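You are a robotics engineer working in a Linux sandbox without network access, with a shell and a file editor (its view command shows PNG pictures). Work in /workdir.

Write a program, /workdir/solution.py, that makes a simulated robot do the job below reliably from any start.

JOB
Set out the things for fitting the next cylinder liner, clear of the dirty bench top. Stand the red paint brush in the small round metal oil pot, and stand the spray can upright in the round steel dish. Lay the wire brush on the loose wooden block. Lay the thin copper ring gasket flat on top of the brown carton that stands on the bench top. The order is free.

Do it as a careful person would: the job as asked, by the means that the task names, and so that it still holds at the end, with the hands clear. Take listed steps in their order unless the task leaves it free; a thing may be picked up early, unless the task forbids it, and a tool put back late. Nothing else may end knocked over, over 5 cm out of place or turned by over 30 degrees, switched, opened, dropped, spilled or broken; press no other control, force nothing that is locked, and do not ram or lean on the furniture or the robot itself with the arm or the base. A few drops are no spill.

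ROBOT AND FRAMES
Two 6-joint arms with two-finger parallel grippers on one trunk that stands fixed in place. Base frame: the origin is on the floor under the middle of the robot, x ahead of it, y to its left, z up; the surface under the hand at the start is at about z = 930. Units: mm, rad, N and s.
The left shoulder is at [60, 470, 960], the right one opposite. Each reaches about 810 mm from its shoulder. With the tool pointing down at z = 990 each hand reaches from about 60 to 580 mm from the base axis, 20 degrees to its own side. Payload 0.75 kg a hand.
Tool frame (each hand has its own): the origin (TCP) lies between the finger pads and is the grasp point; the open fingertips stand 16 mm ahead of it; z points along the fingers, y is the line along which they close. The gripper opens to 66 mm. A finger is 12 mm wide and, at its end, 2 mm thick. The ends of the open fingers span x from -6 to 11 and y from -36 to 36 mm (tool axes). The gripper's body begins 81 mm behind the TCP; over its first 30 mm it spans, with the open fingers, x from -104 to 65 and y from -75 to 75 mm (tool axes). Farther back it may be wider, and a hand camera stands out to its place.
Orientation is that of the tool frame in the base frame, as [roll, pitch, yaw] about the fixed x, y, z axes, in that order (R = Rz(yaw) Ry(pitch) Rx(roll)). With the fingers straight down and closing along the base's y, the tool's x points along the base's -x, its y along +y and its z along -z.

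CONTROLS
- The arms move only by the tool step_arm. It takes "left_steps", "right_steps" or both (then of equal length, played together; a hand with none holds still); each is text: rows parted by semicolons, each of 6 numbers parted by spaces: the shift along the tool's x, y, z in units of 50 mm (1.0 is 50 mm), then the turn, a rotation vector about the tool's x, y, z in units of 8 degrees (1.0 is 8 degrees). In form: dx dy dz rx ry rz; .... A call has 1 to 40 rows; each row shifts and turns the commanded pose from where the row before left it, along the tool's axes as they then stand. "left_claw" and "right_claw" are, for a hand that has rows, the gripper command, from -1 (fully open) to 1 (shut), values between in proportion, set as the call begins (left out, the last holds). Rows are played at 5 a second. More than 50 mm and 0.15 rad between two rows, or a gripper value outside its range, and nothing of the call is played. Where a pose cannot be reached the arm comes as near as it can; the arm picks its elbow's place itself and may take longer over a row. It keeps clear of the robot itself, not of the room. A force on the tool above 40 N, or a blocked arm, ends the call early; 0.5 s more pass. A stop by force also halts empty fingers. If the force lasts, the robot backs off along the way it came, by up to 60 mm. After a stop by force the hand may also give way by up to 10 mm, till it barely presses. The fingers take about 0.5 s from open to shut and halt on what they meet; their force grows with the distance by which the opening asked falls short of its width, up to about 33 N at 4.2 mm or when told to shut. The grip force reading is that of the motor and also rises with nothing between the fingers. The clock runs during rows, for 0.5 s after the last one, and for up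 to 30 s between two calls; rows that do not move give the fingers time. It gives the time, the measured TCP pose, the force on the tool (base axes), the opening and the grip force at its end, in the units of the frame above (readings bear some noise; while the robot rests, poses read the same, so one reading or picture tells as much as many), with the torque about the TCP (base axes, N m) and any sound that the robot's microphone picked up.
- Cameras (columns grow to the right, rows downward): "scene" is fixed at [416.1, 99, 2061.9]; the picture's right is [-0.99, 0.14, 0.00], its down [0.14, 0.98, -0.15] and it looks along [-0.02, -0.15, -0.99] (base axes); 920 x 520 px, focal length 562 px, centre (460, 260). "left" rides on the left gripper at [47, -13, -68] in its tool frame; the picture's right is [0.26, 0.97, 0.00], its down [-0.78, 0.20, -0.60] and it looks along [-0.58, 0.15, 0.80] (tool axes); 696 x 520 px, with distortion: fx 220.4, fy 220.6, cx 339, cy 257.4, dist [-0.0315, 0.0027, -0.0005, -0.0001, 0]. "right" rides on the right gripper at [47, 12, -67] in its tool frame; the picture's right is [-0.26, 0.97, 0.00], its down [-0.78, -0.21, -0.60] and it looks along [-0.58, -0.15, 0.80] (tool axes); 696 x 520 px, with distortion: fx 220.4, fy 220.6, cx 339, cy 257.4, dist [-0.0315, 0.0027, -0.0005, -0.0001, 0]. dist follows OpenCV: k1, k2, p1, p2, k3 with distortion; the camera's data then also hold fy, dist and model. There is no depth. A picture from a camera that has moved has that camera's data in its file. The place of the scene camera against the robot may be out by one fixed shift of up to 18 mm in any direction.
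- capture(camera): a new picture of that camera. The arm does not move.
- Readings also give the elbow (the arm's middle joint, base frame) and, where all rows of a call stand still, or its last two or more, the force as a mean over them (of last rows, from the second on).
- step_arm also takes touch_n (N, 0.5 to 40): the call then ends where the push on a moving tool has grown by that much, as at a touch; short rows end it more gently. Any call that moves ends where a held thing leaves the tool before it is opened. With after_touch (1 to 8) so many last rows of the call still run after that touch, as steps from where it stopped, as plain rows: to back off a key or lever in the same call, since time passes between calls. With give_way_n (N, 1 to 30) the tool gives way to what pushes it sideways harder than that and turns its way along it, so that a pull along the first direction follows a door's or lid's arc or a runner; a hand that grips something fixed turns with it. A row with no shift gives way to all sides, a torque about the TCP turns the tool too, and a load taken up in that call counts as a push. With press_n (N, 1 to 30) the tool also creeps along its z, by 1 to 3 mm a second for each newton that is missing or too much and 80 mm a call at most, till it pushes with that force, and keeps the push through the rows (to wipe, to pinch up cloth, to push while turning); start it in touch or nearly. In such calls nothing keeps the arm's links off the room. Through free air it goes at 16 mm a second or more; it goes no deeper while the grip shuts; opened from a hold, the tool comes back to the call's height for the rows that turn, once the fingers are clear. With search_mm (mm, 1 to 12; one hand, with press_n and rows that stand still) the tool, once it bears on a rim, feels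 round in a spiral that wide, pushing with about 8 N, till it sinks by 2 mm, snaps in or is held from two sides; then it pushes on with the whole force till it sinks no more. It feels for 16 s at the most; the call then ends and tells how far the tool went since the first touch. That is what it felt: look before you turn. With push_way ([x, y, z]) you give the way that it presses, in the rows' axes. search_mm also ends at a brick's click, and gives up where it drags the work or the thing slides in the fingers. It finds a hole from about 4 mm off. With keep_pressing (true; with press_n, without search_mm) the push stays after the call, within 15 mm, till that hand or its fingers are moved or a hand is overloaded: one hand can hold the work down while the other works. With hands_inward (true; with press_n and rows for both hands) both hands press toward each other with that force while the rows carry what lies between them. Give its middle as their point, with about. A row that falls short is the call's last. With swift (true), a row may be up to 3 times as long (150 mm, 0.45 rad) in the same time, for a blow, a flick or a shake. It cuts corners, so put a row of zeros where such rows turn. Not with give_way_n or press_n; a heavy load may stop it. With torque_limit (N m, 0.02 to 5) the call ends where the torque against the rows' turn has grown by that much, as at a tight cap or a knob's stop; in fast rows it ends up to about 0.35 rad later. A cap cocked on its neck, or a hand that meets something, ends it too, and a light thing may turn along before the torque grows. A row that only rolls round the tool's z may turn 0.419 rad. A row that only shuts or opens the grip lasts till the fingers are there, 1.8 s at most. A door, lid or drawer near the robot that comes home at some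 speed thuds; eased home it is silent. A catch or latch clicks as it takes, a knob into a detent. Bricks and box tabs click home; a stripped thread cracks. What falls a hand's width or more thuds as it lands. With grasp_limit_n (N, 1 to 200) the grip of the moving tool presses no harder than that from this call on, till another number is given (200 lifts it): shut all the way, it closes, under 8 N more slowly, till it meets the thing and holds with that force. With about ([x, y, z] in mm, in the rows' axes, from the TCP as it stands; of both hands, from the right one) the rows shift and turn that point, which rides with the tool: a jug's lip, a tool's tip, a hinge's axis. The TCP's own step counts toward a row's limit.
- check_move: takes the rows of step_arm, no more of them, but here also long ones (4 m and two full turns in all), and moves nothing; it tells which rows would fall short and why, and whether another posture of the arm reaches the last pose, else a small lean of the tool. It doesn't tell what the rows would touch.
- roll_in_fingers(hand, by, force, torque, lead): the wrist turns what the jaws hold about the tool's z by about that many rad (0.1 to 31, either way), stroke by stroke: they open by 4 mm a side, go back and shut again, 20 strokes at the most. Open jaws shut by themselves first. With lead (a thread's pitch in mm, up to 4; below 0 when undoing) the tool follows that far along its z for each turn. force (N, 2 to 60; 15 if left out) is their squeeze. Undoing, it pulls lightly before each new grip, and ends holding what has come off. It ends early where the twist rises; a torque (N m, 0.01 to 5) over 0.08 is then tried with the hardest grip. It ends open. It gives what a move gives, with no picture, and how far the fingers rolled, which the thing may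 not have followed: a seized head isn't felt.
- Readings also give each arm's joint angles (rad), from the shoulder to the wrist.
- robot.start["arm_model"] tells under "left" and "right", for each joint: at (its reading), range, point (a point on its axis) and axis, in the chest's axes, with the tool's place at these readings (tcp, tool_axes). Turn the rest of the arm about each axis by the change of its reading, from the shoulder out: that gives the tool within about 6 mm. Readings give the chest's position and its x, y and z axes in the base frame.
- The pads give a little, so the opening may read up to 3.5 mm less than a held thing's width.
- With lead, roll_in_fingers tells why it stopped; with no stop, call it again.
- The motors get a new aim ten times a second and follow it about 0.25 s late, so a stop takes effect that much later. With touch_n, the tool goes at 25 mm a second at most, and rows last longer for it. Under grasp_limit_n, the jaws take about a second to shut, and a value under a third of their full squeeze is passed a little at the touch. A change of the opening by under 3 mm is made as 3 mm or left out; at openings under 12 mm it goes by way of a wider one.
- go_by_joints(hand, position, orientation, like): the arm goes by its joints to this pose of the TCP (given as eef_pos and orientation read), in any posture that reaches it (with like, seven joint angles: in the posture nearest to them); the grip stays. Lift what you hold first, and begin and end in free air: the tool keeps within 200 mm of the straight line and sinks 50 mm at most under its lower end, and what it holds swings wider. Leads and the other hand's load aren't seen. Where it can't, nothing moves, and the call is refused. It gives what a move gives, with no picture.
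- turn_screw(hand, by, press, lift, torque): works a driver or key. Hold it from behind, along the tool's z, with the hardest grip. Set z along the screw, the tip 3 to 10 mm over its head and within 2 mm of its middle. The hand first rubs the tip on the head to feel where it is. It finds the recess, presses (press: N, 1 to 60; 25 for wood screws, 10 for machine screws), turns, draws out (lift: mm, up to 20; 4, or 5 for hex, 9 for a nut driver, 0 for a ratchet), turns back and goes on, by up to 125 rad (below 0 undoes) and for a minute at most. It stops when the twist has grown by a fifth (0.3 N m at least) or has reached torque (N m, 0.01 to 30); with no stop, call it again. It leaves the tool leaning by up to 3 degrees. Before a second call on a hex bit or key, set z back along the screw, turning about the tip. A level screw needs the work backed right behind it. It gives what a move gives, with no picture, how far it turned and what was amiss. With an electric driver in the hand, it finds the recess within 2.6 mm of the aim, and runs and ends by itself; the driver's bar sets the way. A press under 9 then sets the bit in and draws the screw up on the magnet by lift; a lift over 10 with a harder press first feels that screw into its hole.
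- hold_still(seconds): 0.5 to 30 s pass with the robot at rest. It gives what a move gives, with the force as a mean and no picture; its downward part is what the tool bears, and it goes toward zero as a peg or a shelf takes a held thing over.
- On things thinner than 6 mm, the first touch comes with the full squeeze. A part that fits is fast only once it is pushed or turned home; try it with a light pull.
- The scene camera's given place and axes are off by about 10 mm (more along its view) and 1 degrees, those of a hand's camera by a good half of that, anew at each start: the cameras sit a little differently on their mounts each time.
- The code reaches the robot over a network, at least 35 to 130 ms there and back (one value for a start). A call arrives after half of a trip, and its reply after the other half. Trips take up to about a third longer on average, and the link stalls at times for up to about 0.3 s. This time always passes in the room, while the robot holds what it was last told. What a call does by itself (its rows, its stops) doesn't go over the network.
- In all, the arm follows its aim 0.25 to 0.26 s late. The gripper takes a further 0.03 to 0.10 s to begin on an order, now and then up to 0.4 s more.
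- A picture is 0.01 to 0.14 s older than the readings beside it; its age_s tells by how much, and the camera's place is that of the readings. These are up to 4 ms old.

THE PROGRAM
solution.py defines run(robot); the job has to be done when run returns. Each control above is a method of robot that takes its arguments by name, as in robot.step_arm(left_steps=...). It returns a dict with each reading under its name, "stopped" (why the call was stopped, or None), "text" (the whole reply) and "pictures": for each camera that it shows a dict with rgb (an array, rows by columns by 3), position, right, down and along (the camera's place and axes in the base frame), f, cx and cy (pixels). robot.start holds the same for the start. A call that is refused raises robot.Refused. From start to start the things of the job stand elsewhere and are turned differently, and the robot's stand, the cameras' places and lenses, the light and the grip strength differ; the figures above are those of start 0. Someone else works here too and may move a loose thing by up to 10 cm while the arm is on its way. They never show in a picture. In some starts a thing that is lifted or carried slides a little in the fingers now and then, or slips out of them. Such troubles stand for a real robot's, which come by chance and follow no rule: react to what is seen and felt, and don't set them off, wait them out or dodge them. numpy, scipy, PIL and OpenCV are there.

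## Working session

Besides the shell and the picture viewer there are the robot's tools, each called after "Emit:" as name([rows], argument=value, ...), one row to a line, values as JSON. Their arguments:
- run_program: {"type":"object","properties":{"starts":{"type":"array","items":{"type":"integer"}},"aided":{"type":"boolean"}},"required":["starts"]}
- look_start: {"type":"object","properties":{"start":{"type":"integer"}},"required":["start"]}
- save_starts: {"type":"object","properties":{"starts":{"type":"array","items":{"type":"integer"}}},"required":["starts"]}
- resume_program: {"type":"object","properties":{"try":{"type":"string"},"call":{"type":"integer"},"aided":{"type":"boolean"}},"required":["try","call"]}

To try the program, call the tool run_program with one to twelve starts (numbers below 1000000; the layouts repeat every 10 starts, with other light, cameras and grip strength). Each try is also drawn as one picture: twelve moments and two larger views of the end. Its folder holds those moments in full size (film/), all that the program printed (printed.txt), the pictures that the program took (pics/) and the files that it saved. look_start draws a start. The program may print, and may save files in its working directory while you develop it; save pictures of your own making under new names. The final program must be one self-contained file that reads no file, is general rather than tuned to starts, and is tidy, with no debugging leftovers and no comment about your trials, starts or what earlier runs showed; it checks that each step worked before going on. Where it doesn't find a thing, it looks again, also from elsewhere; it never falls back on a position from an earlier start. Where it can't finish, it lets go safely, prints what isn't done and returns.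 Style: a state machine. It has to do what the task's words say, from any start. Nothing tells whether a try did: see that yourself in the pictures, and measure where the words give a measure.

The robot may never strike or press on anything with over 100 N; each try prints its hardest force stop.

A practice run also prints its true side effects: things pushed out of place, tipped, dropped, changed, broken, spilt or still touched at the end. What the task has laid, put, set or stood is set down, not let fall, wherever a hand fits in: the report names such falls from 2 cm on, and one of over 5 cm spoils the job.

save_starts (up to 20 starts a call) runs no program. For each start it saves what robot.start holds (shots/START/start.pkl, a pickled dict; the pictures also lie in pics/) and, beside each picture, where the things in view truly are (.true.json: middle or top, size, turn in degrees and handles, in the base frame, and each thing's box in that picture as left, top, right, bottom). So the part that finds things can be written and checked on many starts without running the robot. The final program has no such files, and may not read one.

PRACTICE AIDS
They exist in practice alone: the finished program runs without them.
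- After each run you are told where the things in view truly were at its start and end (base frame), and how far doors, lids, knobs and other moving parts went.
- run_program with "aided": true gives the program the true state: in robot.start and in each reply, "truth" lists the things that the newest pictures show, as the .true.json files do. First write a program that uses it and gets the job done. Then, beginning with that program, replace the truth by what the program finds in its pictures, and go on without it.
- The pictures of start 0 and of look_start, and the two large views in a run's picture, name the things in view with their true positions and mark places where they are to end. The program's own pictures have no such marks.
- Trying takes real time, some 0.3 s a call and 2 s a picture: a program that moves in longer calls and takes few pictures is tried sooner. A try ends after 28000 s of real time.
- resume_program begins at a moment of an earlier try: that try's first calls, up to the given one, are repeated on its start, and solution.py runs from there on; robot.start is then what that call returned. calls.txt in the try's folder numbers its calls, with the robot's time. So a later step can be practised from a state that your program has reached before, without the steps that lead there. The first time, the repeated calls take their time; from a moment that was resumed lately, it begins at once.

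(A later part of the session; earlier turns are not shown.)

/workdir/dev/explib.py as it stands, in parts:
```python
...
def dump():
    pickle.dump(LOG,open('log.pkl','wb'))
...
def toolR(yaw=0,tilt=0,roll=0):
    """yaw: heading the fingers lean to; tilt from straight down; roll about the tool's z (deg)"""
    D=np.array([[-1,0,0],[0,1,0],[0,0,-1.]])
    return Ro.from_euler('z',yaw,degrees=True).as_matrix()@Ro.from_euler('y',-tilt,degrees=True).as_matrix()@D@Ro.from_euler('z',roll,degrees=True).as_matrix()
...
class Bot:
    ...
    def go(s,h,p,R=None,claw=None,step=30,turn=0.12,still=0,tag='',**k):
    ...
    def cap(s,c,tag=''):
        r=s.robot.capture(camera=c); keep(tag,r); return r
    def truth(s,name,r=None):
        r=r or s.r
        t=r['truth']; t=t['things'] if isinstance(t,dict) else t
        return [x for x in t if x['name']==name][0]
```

```bash
cd /workdir; ls runs/* runs/002_start0/*; head -c 5000 runs/002_start0/printed.txt | cut -c1-400; cat runs/002_start0/calls.txt | cut -c1-200 | head -12; python3 - <<'E'
import pickle,cv2,numpy as np
L=pickle.load(open('/workdir/runs/002_start0/log.pkl','rb'))
ims=[p['rgb'][:,:,::-1] for e in L[1:] for c,p in e['pictures'].items() if c!='scene']
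print(len(ims))
while len(ims)%2: ims.append(ims[0]*0)
cv2.imwrite('/workdir/dev/h.png',np.vstack([np.hstack(ims[i:i+2]) for i in range(0,len(ims),2)]))
E
```

```text
runs/002_start0/calls.txt
runs/002_start0/film.png
runs/002_start0/log.pkl
runs/002_start0/printed.txt
runs/002_start0/solution.py

runs/002_start0:
calls.txt
film
film.png
log.pkl
pics
printed.txt
solution.py

runs/002_start0/film:
00_0s.png
01_2s.png
02_2s.png
03_9s.png
04_14s.png
05_14s.png
06_14s.png
07_14s.png
08_21s.png
09_23s.png
10_23s.png
11_23s.png

runs/002_start0/pics:
000_left.json
000_left.png
000_right.json
000_right.png
000_scene.json
000_scene.png
004_scene.json
004_scene.png
009_right.json
009_right.png
011_right.json
011_right.png
014_right.json
014_right.png
016_right.json
016_right.png
020_right.json
020_right.png
021_scene.json
021_scene.png
024_left.json
024_left.png
028_left.json
028_left.png
029_scene.json
029_scene.png
dict_keys(['stopped', 'text', 'time_s', 'left_eef_pos', 'left_orientation', 'left_wrist_force', 'left_wrist_torque', 'left_grip_width', 'left_grasp_force', 'left_joint angles', 'left_elbow', 'right_eef_pos', 'right_orientation', 'right_wrist_force', 'right_wrist_torque', 'right_grip_width', 'right_grasp_force', 'right_joint angles', 'right_elbow', 'chest position', 'chest axes', 'truth', 'pictures
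[{'name': 'paint brush', 'centre': [347.0, -174.0, 937.0], 'size': [176.0, 41.0, 13.0], 'yaw': 8.0, 'tilt': 0, 'foot_top_z': [930.0, 943.0], 'handles': [[296.0, -181.0, 936.0]]}, {'name': 'oil pot', 'centre': [565.0, -173.0, 960.0], 'size': [88.0, 88.0, 60.0], 'yaw': 83.0, 'tilt': 0, 'foot_top_z': [930.0, 990.0]}, {'name': 'spray can', 'centre': [415.0, -399.0, 1029.0], 'size': [65.0, 65.0, 199.0]
['Refused', 'start']
zero right t 0.8 cmd [ 302.1 -185.2 1178.5] err [ 0.   0.  -0.1] [0. 0. 0.] F [2.6, 2.7, 5.9] w 65.9 0.1 None []
zero right t 1.5 cmd [ 302.1 -185.2 1178.5] err [ 0.1  0.  -0.1] [0. 0. 0.] F [2.5, 2.8, 4.6] w 65.9 0.1 None []
zero right t 2.3 cmd [ 302.1 -185.2 1178.5] err [ 0.1  0.  -0.2] [0. 0. 0.] F [1.8, 3.4, 4.1] w 65.9 0.0 None []
time_s: 2.3
left_eef_pos: [300.6, 470.1, 1176.0]
left_orientation: [3.14, -0.009, -3.14]
left_wrist_force: [-1.6, -0.4, -1.4]
left_mean force: [-1.49, -0.77, -2.18]
left_wrist_torque: [0.04, -0.26, 0.02]
left_grip_width: 65.9
left_grasp_force: 0.1
left_joint angles: [0.002, -0.314, 0.0, 1.501, -0.002, 1.963, 0.002]
left_elbow: [23.9, 469.9, 1264.0]
right_eef_pos: [302.2, -185.2, 1178.3]
right_orientation: [-3.133, -0.003, -3.14]
right_wrist_force: [1.8, 3.4, 4.1]
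right_mean force: [1.96, 3.32, 4.52]
right_wrist_torque: [-0.26, 0.1, -0.03]
right_grip_width: 65.9
right_grasp_force: 0.0
right_joint angles: [0.867, 0.157, 0.0, 0.962, -0.002, 2.032, 0.864]
right_elbow: [128.0, -389.0, 1247.0]
right joints allow a turn about the tool's z of: [2.094, -3.84]
chest position: [0.2, 0.1, 959.9]
chest axes: [[1.0, 0.0, 0.0], [0.0, 1.0, 0.0], [0.0, 0.0, 1.0]]
dict_keys(['stopped', 'text', 'time_s', 'left_eef_pos', 'left_orientation', 'left_wrist_force', 'left_mean force', 'left_wrist_torque', 'left_grip_width', 'left_grasp_force', 'left_joint angles', 'left_elbow', 'right_eef_pos', 'right_orientation', 'right_wrist_force', 'right_mean force', 'right_wrist_torque', 'right_grip_width', 'right_grasp_force', 'right_joint angles', 'right_elbow', "right join
taken
dict_keys(['stopped', 'text', 'taken', 'truth', 'pictures'])
a right t 3.6 cmd [ 330. -200. 1100.] err [ 1.2  2.5 -6.9] [-1.12  0.97  0.1 ] F [12.7, 14.4, 8.6] w 65.9 0.0 None []
zero right t 4.4 cmd [ 330. -200. 1100.] err [ 1.3  2.  -6.9] [-0.61  0.69  0.09] F [8.4, 8.7, 2.2] w 65.9 0.1 None []
zero right t 5.1 cmd [ 330. -200. 1100.] err [ 1.4  2.  -6.5] [-0.61  0.69  0.03] F [7.0, 8.3, 1.8] w 65.9 0.0 None []
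zero right t 5.9 cmd [ 330. -200. 1100.] err [ 1.3  1.9 -6.5] [-0.61  0.69  0.03] F [6.9, 7.5, 2.0] w 65.9 0.0 None []
b right t 7.1 cmd [ 330. -180. 1020.] err [ 0.2 -1.6  7.1] [ 0.49 -0.4   0.09] F [2.7, 0.7, 6.3] w 65.9 0.1 None []
half right t 8.8 cmd [ 330. -180. 1020.] err [-0.2 -1.   5.3] [ 0.61 -0.29 -0.03] F [1.1, 2.7, 6.3] w 32.9 0.0 None []
shut right t 10.4 cmd [ 330. -180. 1020.] err [-1.  -0.2  5. ] [ 0.61 -0.4  -0.02] F [0.5, 0.5, 6.4] w 0.0 26.3 None []
open right t 12.2 cmd [ 330. -180. 1020.] err [-0.9  0.2  4.1] [ 0.72 -0.4  -0.02] F [2.7, 3.0, 5.9] w 65.9 0.1 None []
c right t 13.8 cmd [ 450. -180. 1100.] err [-4.8 -0.8  0.7] [ 0.07  0.7  -0.03] F [-13.7, -9.8, -8.5] w 65.9 0.2 None []
l1 left t 15.4 c
1 0.8 s step_arm
2 1.5 s step_arm
3 2.3 s step_arm
4 2.3 s capture
5 3.6 s step_arm
6 4.4 s step_arm
7 5.1 s step_arm
8 5.9 s step_arm
9 6.0 s capture
10 7.1 s step_arm
11 7.2 s capture
12 8.8 s step_arm
7
```

View /workdir/dev/h.png

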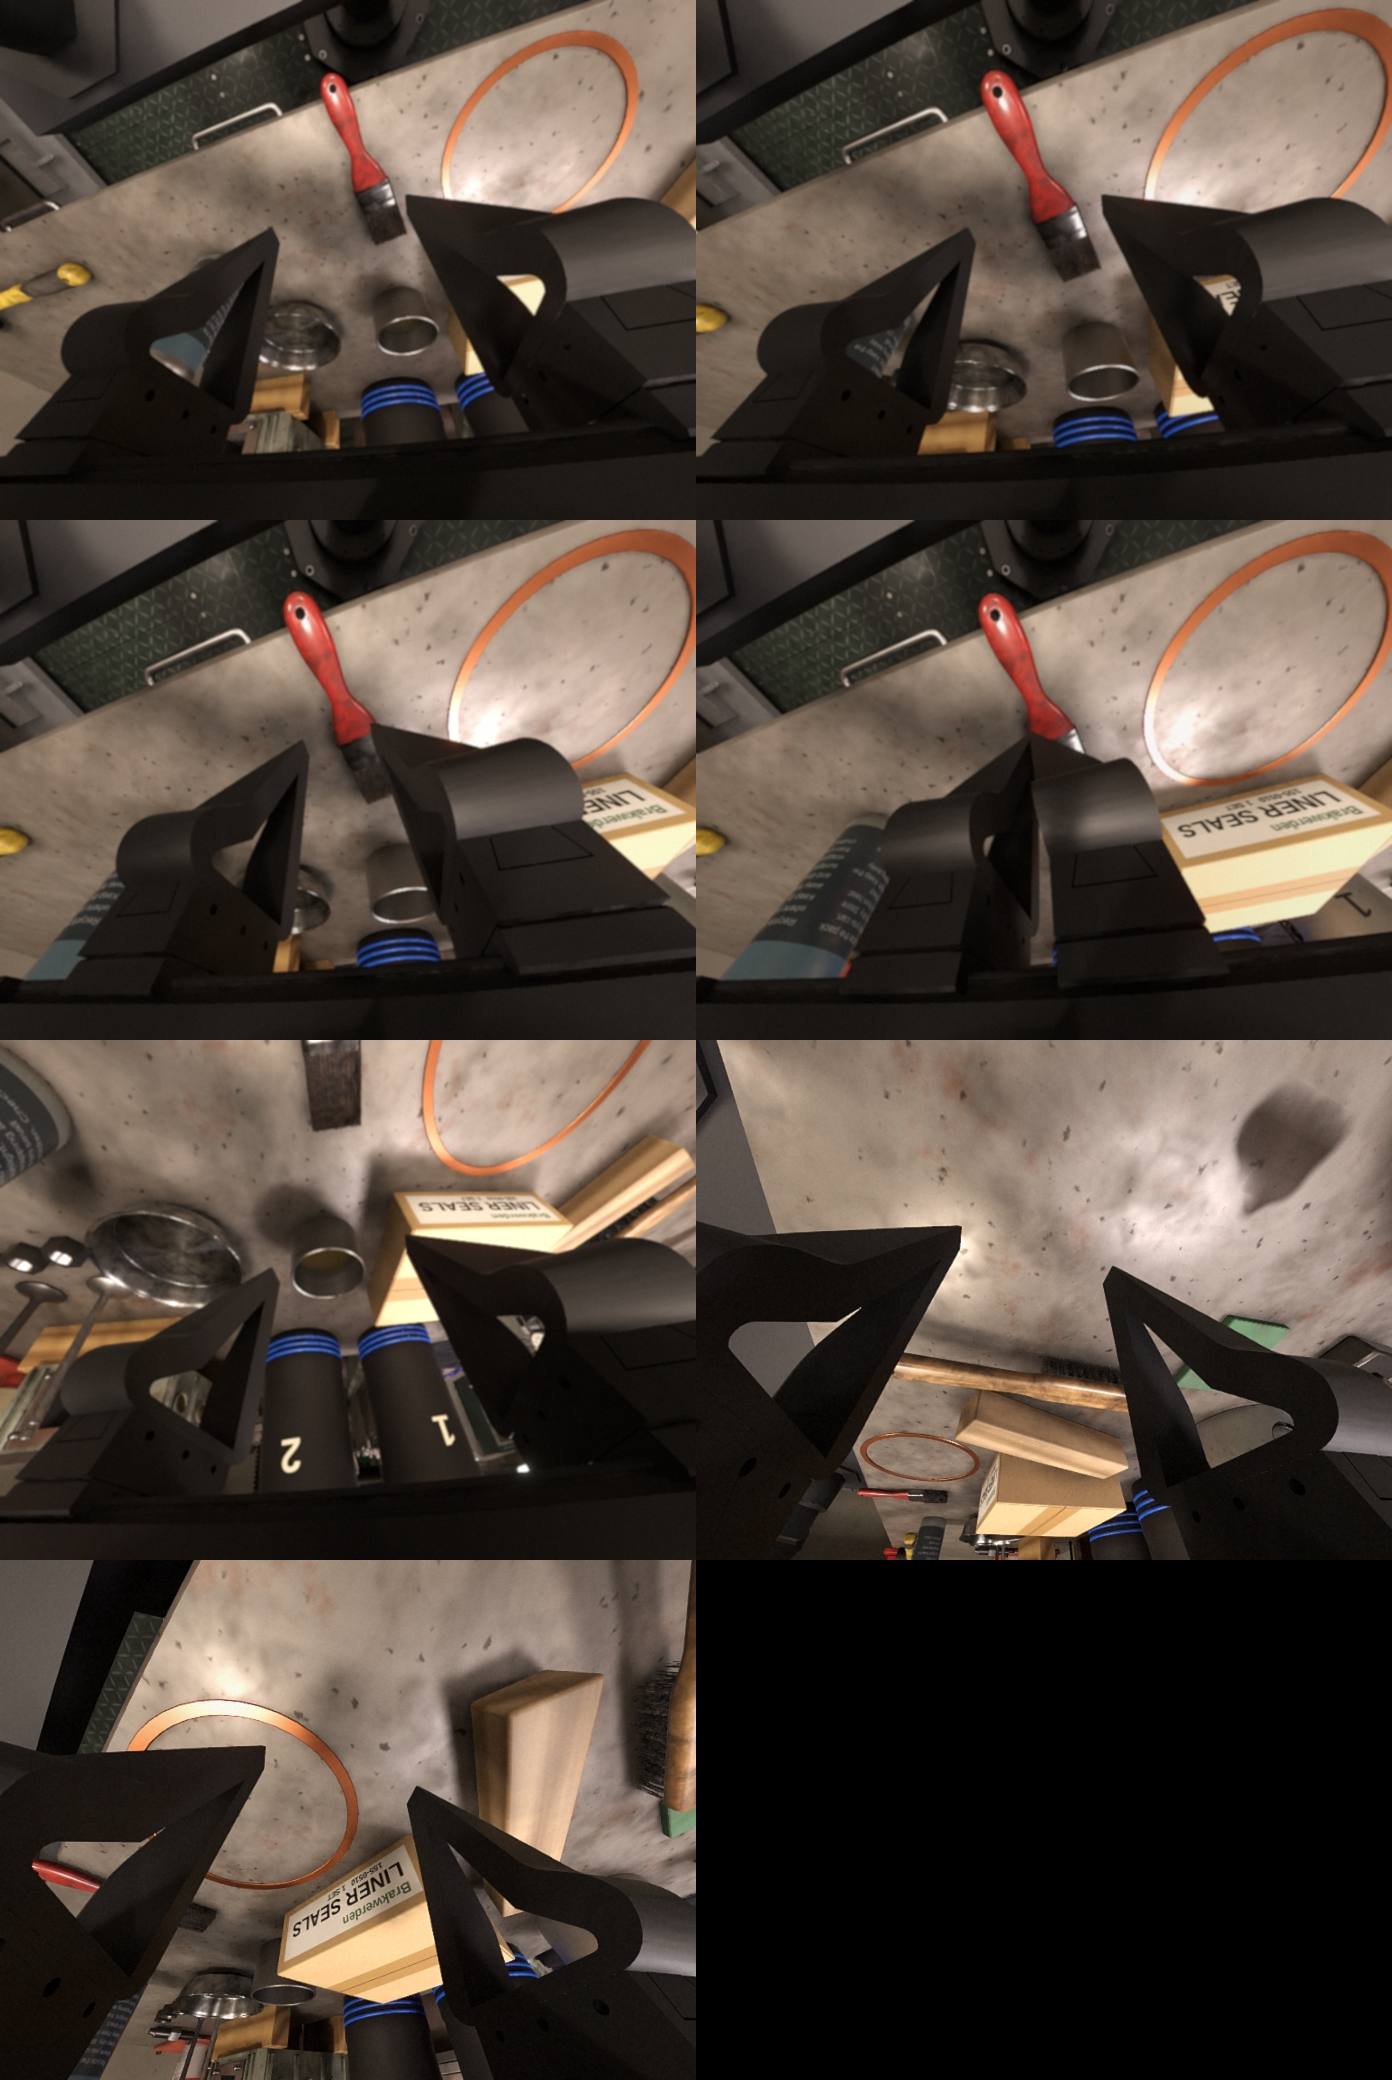

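```bash
cd /workdir; cat > dev/cam0.py <<'E'
import numpy as np, cv2, pickle
from scipy.spatial.transform import Rotation as Ro
np.set_printoptions(precision=2, suppress=True, linewidth=200)
class Cam:
    def __init__(s,p):
        s.rgb=np.asarray(p['rgb']); s.p=np.array(p['position'],float)
        R=np.c_[p['right'],p['down'],p['along']]; u,_,v=np.linalg.svd(R); s.R=u@v
        s.f=np.array([p['f'],p.get('fy',p['f'])]); s.c=np.array([p['cx'],p['cy']]); s.d=np.array(p.get('dist',[0]*5),float)
    def project(s,P):
        q=(np.asarray(P,float)-s.p)@s.R
        z=np.maximum(q[...,2],1e-3); x=q[...,0]/z; y=q[...,1]/z
        r2=np.minimum(x*x+y*y,9); k=1+r2*(s.d[0]+r2*s.d[1])
        xd=x*k+2*s.d[2]*x*y+s.d[3]*(r2+2*x*x); yd=y*k+s.d[2]*(r2+2*y*y)+2*s.d[3]*x*y
        return np.stack([xd,yd],-1)*s.f+s.c
    def ray(s,uv):
        uv=np.asarray(uv,float)
        K=np.array([[s.f[0],0,s.c[0]],[0,s.f[1],s.c[1]],[0,0,1]])
        n=cv2.undistortPointsIter(uv.reshape(-1,1,2),K,s.d,None,None,(3,30,1e-6)).reshape(uv.shape)
        return np.concatenate([n,np.ones(n.shape[:-1]+(1,))],-1)@s.R.T
    def hit(s,uv,z):
        d=s.ray(uv); return s.p+d*((z-s.p[2])/d[...,2:3])
    def ortho(s,x0,x1,y0,y1,z,mm=1.0):
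        X,Y=np.meshgrid(np.arange(x0,x1,mm),np.arange(y0,y1,mm))
        uv=s.project(np.stack([X,Y,np.full_like(X,z)],-1)).astype(np.float32)
        return cv2.remap(s.rgb,uv[...,0],uv[...,1],cv2.INTER_CUBIC)
E
python3 - <<'E'
import sys; sys.path.insert(0,'/workdir/dev')
from cam0 import *
L=pickle.load(open('/workdir/runs/002_start0/log.pkl','rb'))
pics=[(c,Cam(p)) for e in L[1:] for c,p in e['pictures'].items()]
print([c for c,_ in pics])
box=(230,700,-400,500,930)
ims=[pics[i][1].ortho(*box) for i in (0,1,2,8)]
cv2.imwrite('/workdir/dev/h.png',np.hstack(ims)[:,:,::-1])
E
```

```text
['scene', 'right', 'right', 'right', 'right', 'right', 'scene', 'left', 'left', 'scene']
```

View /workdir/dev/h.png

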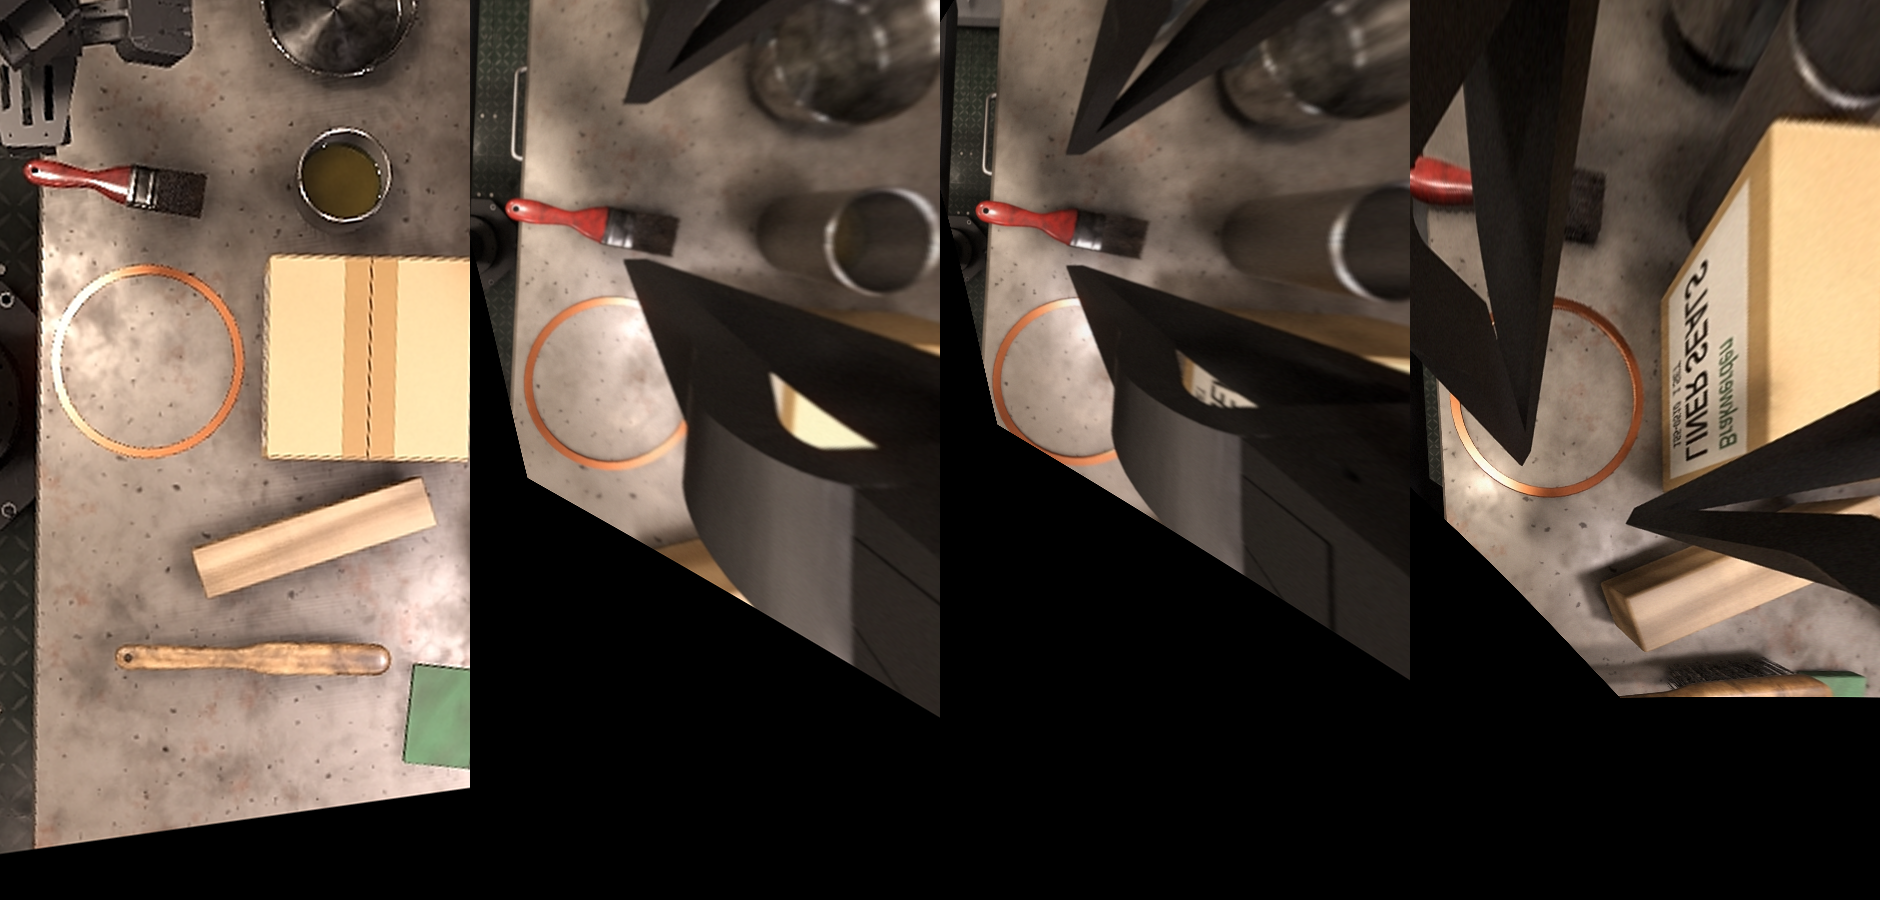

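```bash
cd /workdir; cat > dev/reg0.py <<'E'
from cam0 import *
from scipy.optimize import least_squares
import time
MM=1.5; X0,X1,Y0,Y1=120,900,-750,750; ZB=930.
GX,GY=np.meshgrid(np.arange(X0,X1,MM),np.arange(Y0,Y1,MM))
def speckle(cam,win=None,hand=False):
    sl=win or (slice(None),slice(None))
    P=np.stack([GX[sl],GY[sl],np.full_like(GX[sl],ZB)],-1)
    uv=cam.project(P).astype(np.float32)
    depth=(P-cam.p)@cam.R[:,2]
    g=np.log(cam.rgb.astype(np.float32).mean(2)+8)
    h,w=g.shape
    ok=(uv[...,0]>2)&(uv[...,0]<w-3)&(uv[...,1]>2)&(uv[...,1]<h-3)&(depth>15)
    q=(P-cam.p)@cam.R; ok&=np.hypot(q[...,0],q[...,1])<2.3*q[...,2]
    # pixels per map cell
    du=np.gradient(uv,axis=0); dv=np.gradient(uv,axis=1)
    a=np.linalg.norm(du,axis=-1); b=np.linalg.norm(dv,axis=-1)
    area=np.abs(du[...,0]*dv[...,1]-du[...,1]*dv[...,0])
    fine=area/np.maximum(np.hypot(a,b),1e-6)
    o=cv2.remap(g,uv[...,0],uv[...,1],cv2.INTER_CUBIC)
    if hand:
        o2=cv2.remap(cv2.GaussianBlur(g,(0,0),1.5),uv[...,0],uv[...,1],cv2.INTER_LINEAR)
        t=np.clip((np.sqrt(area)-1.5)/2,0,1).astype(np.float32); o=o*(1-t)+o2*t
        ok&=fine>0.25
    o=cv2.GaussianBlur(o,(0,0),1.0 if hand else 0.6)
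    u8=np.clip((o-2)*70,0,255).astype(np.uint8)
    bg=cv2.medianBlur(u8,9).astype(np.float32)/70+2
    d=o-cv2.GaussianBlur(bg,(0,0),0.7)
    gx=cv2.Sobel(bg,cv2.CV_32F,1,0,ksize=3)/8; gy=cv2.Sobel(bg,cv2.CV_32F,0,1,ksize=3)/8
    edge=np.hypot(gx,gy)>0.05
    bad=cv2.dilate((edge|~ok|(bg<np.log(38))).astype(np.uint8),np.ones((7,7),np.uint8))>0
    d=np.clip(d,-0.15,0.05); d[bad]=0
    return d.astype(np.float32),~bad
def matches(ref,refok,d,ok,off,half,reach,stride,peaks=1):
    out=[]; H,W=d.shape
    for i in range(half,H-half,stride):
        for j in range(half,W-half,stride):
            m=ok[i-half:i+half+1,j-half:j+half+1]
            if m.mean()<0.6: continue
            I,J=i+off[0],j+off[1]
            a0,a1=max(I-half-reach,0),min(I+half+reach+1,ref.shape[0]); b0,b1=max(J-half-reach,0),min(J+half+reach+1,ref.shape[1])
            if a1-a0<2*half+3 or b1-b0<2*half+3: continue
            t=d[i-half:i+half+1,j-half:j+half+1]
            r=ref[a0:a1,b0:b1]
            c=cv2.matchTemplate(r,t-t.mean(),cv2.TM_CCORR)
            e=cv2.boxFilter(r*r,-1,(2*half+1,)*2,normalize=False)[half:-half,half:-half]
            c=c/np.sqrt((e+1e-4*t.size*0.5)*((t-t.mean())**2).sum()+1e-9)
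            _,v,_,(x,y)=cv2.minMaxLoc(c)
            if x==0 or y==0 or x==c.shape[1]-1 or y==c.shape[0]-1: continue
            dx=(c[y,x-1]-c[y,x+1])/(2*(c[y,x-1]-2*v+c[y,x+1])-1e-9); dy=(c[y-1,x]-c[y+1,x])/(2*(c[y-1,x]-2*v+c[y+1,x])-1e-9)
            w=t*t; w=w/w.sum(); ci=(w.sum(1)*np.arange(-half,half+1)).sum(); cj=(w.sum(0)*np.arange(-half,half+1)).sum()
            out.append((X0+(J+cj)*MM,Y0+(I+ci)*MM,X0+(b0+half+x+dx+cj)*MM,Y0+(a0+half+y+dy+ci)*MM,v))
    return np.array(out).reshape(-1,5)
if __name__=='__main__':
    L=pickle.load(open('/workdir/runs/002_start0/log.pkl','rb'))
    pics=[(c,Cam(p)) for e in L[1:] for c,p in e['pictures'].items()]
    ref,refok=speckle(pics[0][1])
    vis=[ref]
    for k in (1,2,7,8):
        t=time.time(); d,ok=speckle(pics[k][1],hand=True); t1=time.time()
        m=matches(ref,refok,d,ok,(0,0),20,45,14); print(k,len(m),t1-t,time.time()-t1)
        vis.append(d)
        g=m[m[:,4]>0.45]; print(len(g)); print(np.c_[g[:,:2],g[:,2:4]-g[:,:2],g[:,4]][::max(1,len(g)//12)])
    cv2.imwrite('/workdir/dev/h.png',np.clip(np.hstack([v[200:900,60:420] for v in vis])*1000+170,0,255))
E
cd dev; python3 reg0.py
```

```text
1 404 0.08110690116882324 0.09874653816223145
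111
[[ 419.47 -586.87  -18.2   -60.98    0.58]
 [ 404.78 -555.07  -17.97  -60.1     0.64]
 [ 341.21 -504.75  -18.25  -57.74    0.64]
 [ 398.34 -491.9   -16.89  -58.8     0.47]
 [ 381.87 -447.22  -13.85  -55.61    0.68]
 [ 323.94 -382.38  -14.1   -51.7     0.52]
 [ 377.62 -277.95   -5.79  -45.36    0.46]
 [ 382.7  -260.54   -5.41  -44.46    0.45]
 [ 382.59 -232.01   -4.49  -43.04    0.46]
 [ 698.55 -237.58   11.26  -52.33    0.5 ]
 [ 724.08 -214.3    12.92  -52.1     0.5 ]
 [ 342.53 -100.7     9.08  -22.27    0.48]
 [ 381.04   94.5    12.34   -8.19    0.62]]
2 234 0.06506609916687012 0.06263232231140137
55
[[ 380.29 -546.04  -20.42  -65.44    0.47]
 [ 365.01 -511.96  -19.34  -64.69    0.66]
 [ 371.56 -495.8   -18.17  -64.59    0.62]
 [ 377.15 -452.96  -14.72  -63.13    0.63]
 [ 376.48 -443.72  -14.26  -62.08    0.69]
 [ 375.37 -434.6   -13.93  -61.49    0.72]
 [ 365.63 -404.6   -13.23  -60.19    0.53]
 [ 345.18 -366.16  -13.57  -57.87    0.46]
 [ 482.06 -276.41    3.53  -54.59    0.46]
 [ 446.5  -254.76    2.01  -51.15    0.54]
 [ 339.76 -246.41   -6.26  -47.37    0.54]
 [ 485.45 -229.61    7.17  -50.92    0.5 ]
 [ 463.85 -215.97    6.37  -48.5     0.49]
 [ 465.8  -202.13    7.42  -47.63    0.48]]
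7 251 0.07169318199157715 0.07136678695678711
50
[[402.46  84.07  10.9   -1.98   0.48]
 [372.36 104.56  13.76  -3.41   0.51]
 [647.52 130.01 -19.39 -29.88   0.47]
 [638.16 137.15 -19.35 -30.1    0.48]
 [385.32 187.41   7.6  -19.09   0.52]
 [466.65 330.05  -2.05 -33.54   0.61]
 [467.44 350.82  -2.47 -34.39   0.63]
 [464.04 372.6   -3.54 -35.63   0.7 ]
 [476.17 396.65  -4.77 -35.81   0.59]
 [461.67 414.98  -4.92 -36.08   0.74]
 [371.99 437.15  -7.61 -40.13   0.69]
 [470.34 435.43  -5.49 -36.19   0.59]
 [382.71 451.7   -7.71 -39.9    0.62]]
8 196 0.06775045394897461 0.05548286437988281
45
[[ 464.08 -319.22   20.93  -16.53    0.48]
 [ 430.38 -278.36   19.95  -19.14    0.45]
 [ 491.04 -256.54   19.87  -24.23    0.49]
 [ 489.65 -239.88   19.64  -25.13    0.49]
 [ 483.9  -222.03   18.41  -26.61    0.45]
 [ 449.3  -175.63   17.43  -28.32    0.47]
 [ 401.65   22.43    8.04  -37.85    0.56]
 [ 301.91   76.38    3.94  -41.48    0.48]
 [ 316.76   88.17    2.64  -41.65    0.51]
 [ 345.59  116.21    2.56  -40.84    0.49]
 [ 404.98  125.42    3.58  -37.8     0.57]
 [ 352.34  130.91    1.89  -40.55    0.67]
 [ 401.93  133.6     2.95  -37.86    0.68]
 [ 380.14  158.27    0.55  -38.75    0.58]
 [ 382.61  179.9     0.5   -37.21    0.55]][ WARN:0@0.944] global loadsave.cpp:1063 imwrite_ Unsupported depth image for selected encoder is fallbacked to CV_8U.
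```

View /workdir/dev/h.png

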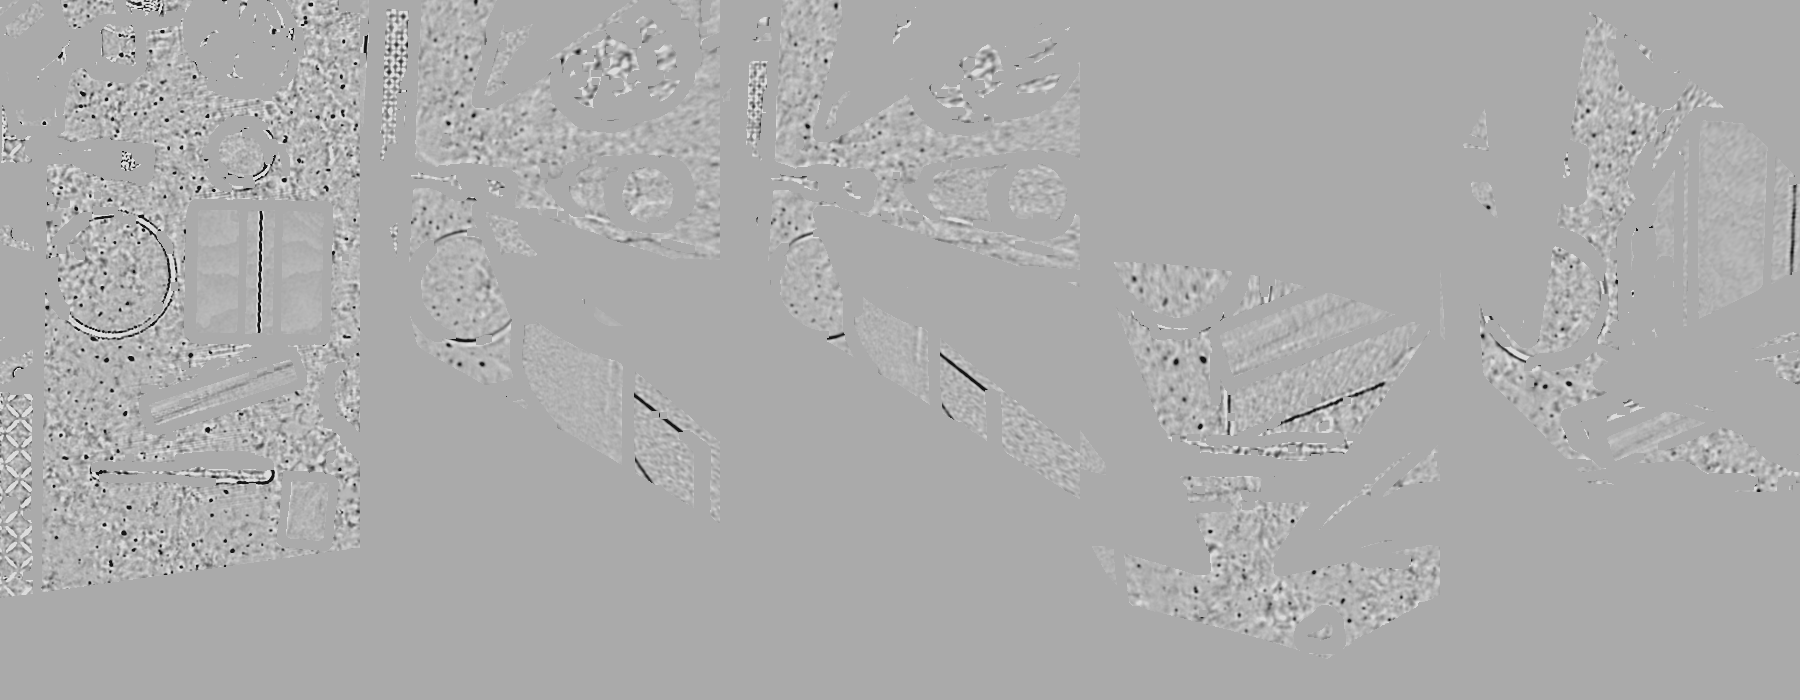

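```bash
cd /workdir; cat > dev/reg1.py <<'E'
from reg0 import *
import copy
def moved(cam,x):
    c=copy.copy(cam); c.p=cam.p+x[:3]; c.R=Ro.from_rotvec(x[3:]).as_matrix()@cam.R; return c
def jac(cam,P):
    P3=np.c_[P,np.full(len(P),ZB)]; d=P3-cam.p
    J=np.zeros((len(P),3,6)); J[:,:,:3]=np.eye(3)
    for k in range(3): J[:,:,3+k]=np.cross(np.eye(3)[k],d)
    return J[:,:2]-d[:,:2,None]/d[:,2,None,None]*J[:,2:3]
def consensus(cam,m,sig,tol,rng):
    J=jac(cam,m[:,:2])*sig; y=m[:,2:4]-m[:,:2]; w=m[:,4]
    far=np.linalg.norm(np.c_[m[:,:2],np.full(len(m),ZB)]-cam.p,axis=1)/(cam.p[2]-ZB)
    t=tol*np.maximum(1,far/1.6)**1.5
    pr=w**4/(w**4).sum(); idx=rng.choice(len(m),(1500,3),p=pr)
    A=(J/t[:,None,None]*3)[idx].reshape(-1,6,6); b=(y/t[:,None]*3)[idx].reshape(-1,6)
    x=np.linalg.solve(A.transpose(0,2,1)@A+np.eye(6),np.einsum('nij,ni->nj',A,b)[...,None])[...,0]
    r=np.linalg.norm(np.einsum('mij,nj->nmi',J,x)-y,axis=2)/t
    sc=(np.clip(1-r*r,0,1)*w).sum(1)-0.1*(x*x).sum(1)
    return r[sc.argmax()]<1,t
def solve(cam0,cam,m,sig,x0):
    P=np.c_[m[:,2:4],np.full(len(m),ZB)]; uv=cam.project(np.c_[m[:,:2],np.full(len(m),ZB)])
    s=np.hypot(0.7,0.7*220/np.linalg.norm(P-cam.p,axis=1))[:,None]
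    f=lambda x:np.r_[((moved(cam0,x*sig).project(P)-uv)/s).ravel(),x]
    r=least_squares(f,x0/sig,loss='soft_l1')
    cov=np.linalg.inv(r.jac.T@r.jac)*np.outer(sig,sig)
    return r.x*sig,cov,uv,P,np.sqrt(np.median(r.fun[:-6]**2))*1.48
def locate(ref,cam0,sig=np.array([25,25,12,.06,.06,.06]),verbose=False):
    rng=np.random.default_rng(0); x=np.zeros(6); cam=cam0
    for half,reach,stride,tol,th in((20,55,12,5,0.3),(16,8,10,2.5,0.35),(12,4,10,1.5,0.4)):
        d,ok=speckle(cam,hand=True); m=matches(ref,None,d,ok,(0,0),half,reach,stride)
        m=m[m[:,4]>th]
        if len(m)<6: return None
        inl,t=consensus(cam,m,sig,tol,rng); n=len(m); m=m[inl]
        x,cov,uv,P,rms=solve(cam0,cam,m,sig,x); cam=moved(cam0,x)
        if verbose: print('  ',n,len(m),x[:3],np.degrees(x[3:]),np.sqrt(np.diag(cov))[:3],rms)
    return cam,x,cov,uv,P
if __name__=='__main__':
    L=pickle.load(open('/workdir/runs/002_start0/log.pkl','rb'))
    pics=[(c,Cam(p)) for e in L[1:] for c,p in e['pictures'].items()]
    ref,refok=speckle(pics[0][1])
    for c,cam in pics:
        if c!='scene':
            print(c,cam.p); t=time.time(); locate(ref,cam,verbose=True); print(time.time()-t)
E
cd dev; python3 reg1.py
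cat > e2.py <<'E'
def run(robot):
    b=Bot(robot); rng=np.random.default_rng(1)
    for h in('left','right'):
        b.go(h,b.cmd[h][0]*[1,1,0]+[0,0,1260],tag='up')
    b.go('left',[150,720,1250],toolR(70,0),tag='park')
    b.go('right',[150,-720,1250],toolR(-70,0),tag='park')
    b.cap('scene','map')
    can=np.array(b.truth('spray can',robot.start)['centre'])
    for h,sg in(('left',1),('right',-1)):
        sh=np.array([60,470*sg])
        b.go(h,[380,450*sg,1260],toolR(0,0),tag='in')
        b.go(h,[380,150*sg,1240],toolR(-40*sg,0),tag='in')
        n=0
        while n<22:
            p=np.array([rng.uniform(300,560),sg*(rng.uniform(40,520) if sg>0 else rng.uniform(20,260)),rng.uniform(1040,1160)])
            az=np.degrees(np.arctan2(p[1]-sh[1],p[0]-sh[0]))
            tilt=rng.choice([0,0,20,45]); roll=rng.uniform(-100,100) if tilt<10 else rng.uniform(-30,30)
            R=toolR(az+(rng.uniform(-40,40) if tilt else 0),tilt,roll)
            w=p-200*R[:,2]
            if np.linalg.norm(w-[60,470*sg,960])>585: continue
            if sg<0:
                p[2]=max(p[2],1240) if np.linalg.norm(p[:2]-can[:2])<260 else p[2]
                w=p-200*R[:,2]
                if np.linalg.norm(w-[60,470*sg,960])>585: continue
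                c=b.cmd[h][0]
            b.go(h,p,R,tag='cal',still=2); b.cap(h,'cal'); n+=1
        b.go(h,[300,200*sg,1260],toolR(-40*sg,0),tag='out')
        b.go(h,[380,450*sg,1260],toolR(0,0),tag='out')
        b.go(h,[150,720*sg,1250],toolR(70*sg,0),tag='park')
    dump()
E
cat explib.py e2.py > ../solution.py
```

```text
right [ 285.  -185.  1160.1]
   328 267 [ -5.33 -39.15  21.69] [ 0.94  1.06 -2.  ] [0.21 0.29 0.19] 0.5679107513301314
   448 425 [ -4.86 -38.94  22.09] [ 0.97  1.12 -2.09] [0.16 0.2  0.12] 0.4333650328255608
   389 355 [ -4.77 -39.04  22.12] [ 0.98  1.13 -2.1 ] [0.17 0.21 0.12] 0.40401311453327843
0.8948080539703369
right [ 282.4 -169.6 1093.4]
   165 138 [ -5.76 -39.55  20.87] [ 1.11  1.13 -2.41] [0.26 0.33 0.31] 0.5649615661344131
   277 276 [ -5.44 -39.22  20.87] [ 1.08  1.14 -2.5 ] [0.14 0.18 0.11] 0.38011684430431203
   249 240 [ -5.3  -39.36  20.97] [ 1.11  1.16 -2.5 ] [0.17 0.19 0.12] 0.36158076491116165
0.6558759212493896
right [ 282.2 -169.1 1091.6]
   191 142 [ -5.48 -39.03  20.83] [ 1.09  1.15 -2.53] [0.31 0.32 0.27] 0.6495640786002391
   266 257 [ -5.47 -39.34  20.79] [ 1.1   1.14 -2.53] [0.16 0.19 0.12] 0.3377259017518284
   239 233 [ -5.48 -39.55  20.84] [ 1.12  1.13 -2.52] [0.18 0.2  0.13] 0.40767916260798603
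0.69024658203125
right [ 281.3 -168.3 1091. ]
   160 116 [ -6.95 -39.94  20.64] [ 1.24  0.76 -2.5 ] [0.6  0.43 0.33] 0.8426367190688213
   228 214 [ -6.2  -39.63  20.63] [ 1.16  0.95 -2.53] [0.29 0.19 0.16] 0.26204225945696624
   210 206 [ -5.93 -39.67  20.73] [ 1.17  1.02 -2.52] [0.28 0.2  0.16] 0.36540508358261975
0.6745254993438721
right [ 378.7 -191.7 1147.8]
   167 137 [ -9.79 -42.56  18.03] [ 2.19  1.41 -1.87] [0.32 0.46 0.39] 0.7589167782992575
   255 249 [ -9.95 -42.68  17.67] [ 2.22  1.33 -1.96] [0.21 0.23 0.2 ] 0.503148562439862
   234 202 [-10.05 -42.71  17.72] [ 2.21  1.33 -1.95] [0.24 0.23 0.2 ] 0.4576645185174655
0.646904706954956
left [ 433.4  466.3 1078.2]
   179 97 [ -9.6  -45.2    4.06] [ 3.08 -0.78  2.63] [0.37 0.23 0.32] 0.5718728351063858
   145 145 [ -9.62 -45.35   4.46] [ 3.18 -0.74  2.66] [0.26 0.15 0.19] 0.25651616550498674
   135 135 [ -9.58 -45.41   4.48] [ 3.19 -0.72  2.67] [0.32 0.16 0.21] 0.3068749891962342
0.6664175987243652
left [ 343.1  137.3 1086.6]
   150 108 [ -5.62 -45.91   1.83] [ 1.8  -2.5   3.29] [0.83 0.32 0.48] 0.35141774045386837
   159 157 [ -5.37 -45.91   1.92] [ 1.78 -2.39  3.27] [0.7  0.25 0.34] 0.19842722496273016
   148 140 [ -5.26 -45.84   1.65] [ 1.75 -2.4   3.24] [0.21 0.16 0.29] 0.2725771444440635
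0.5732665061950684
```

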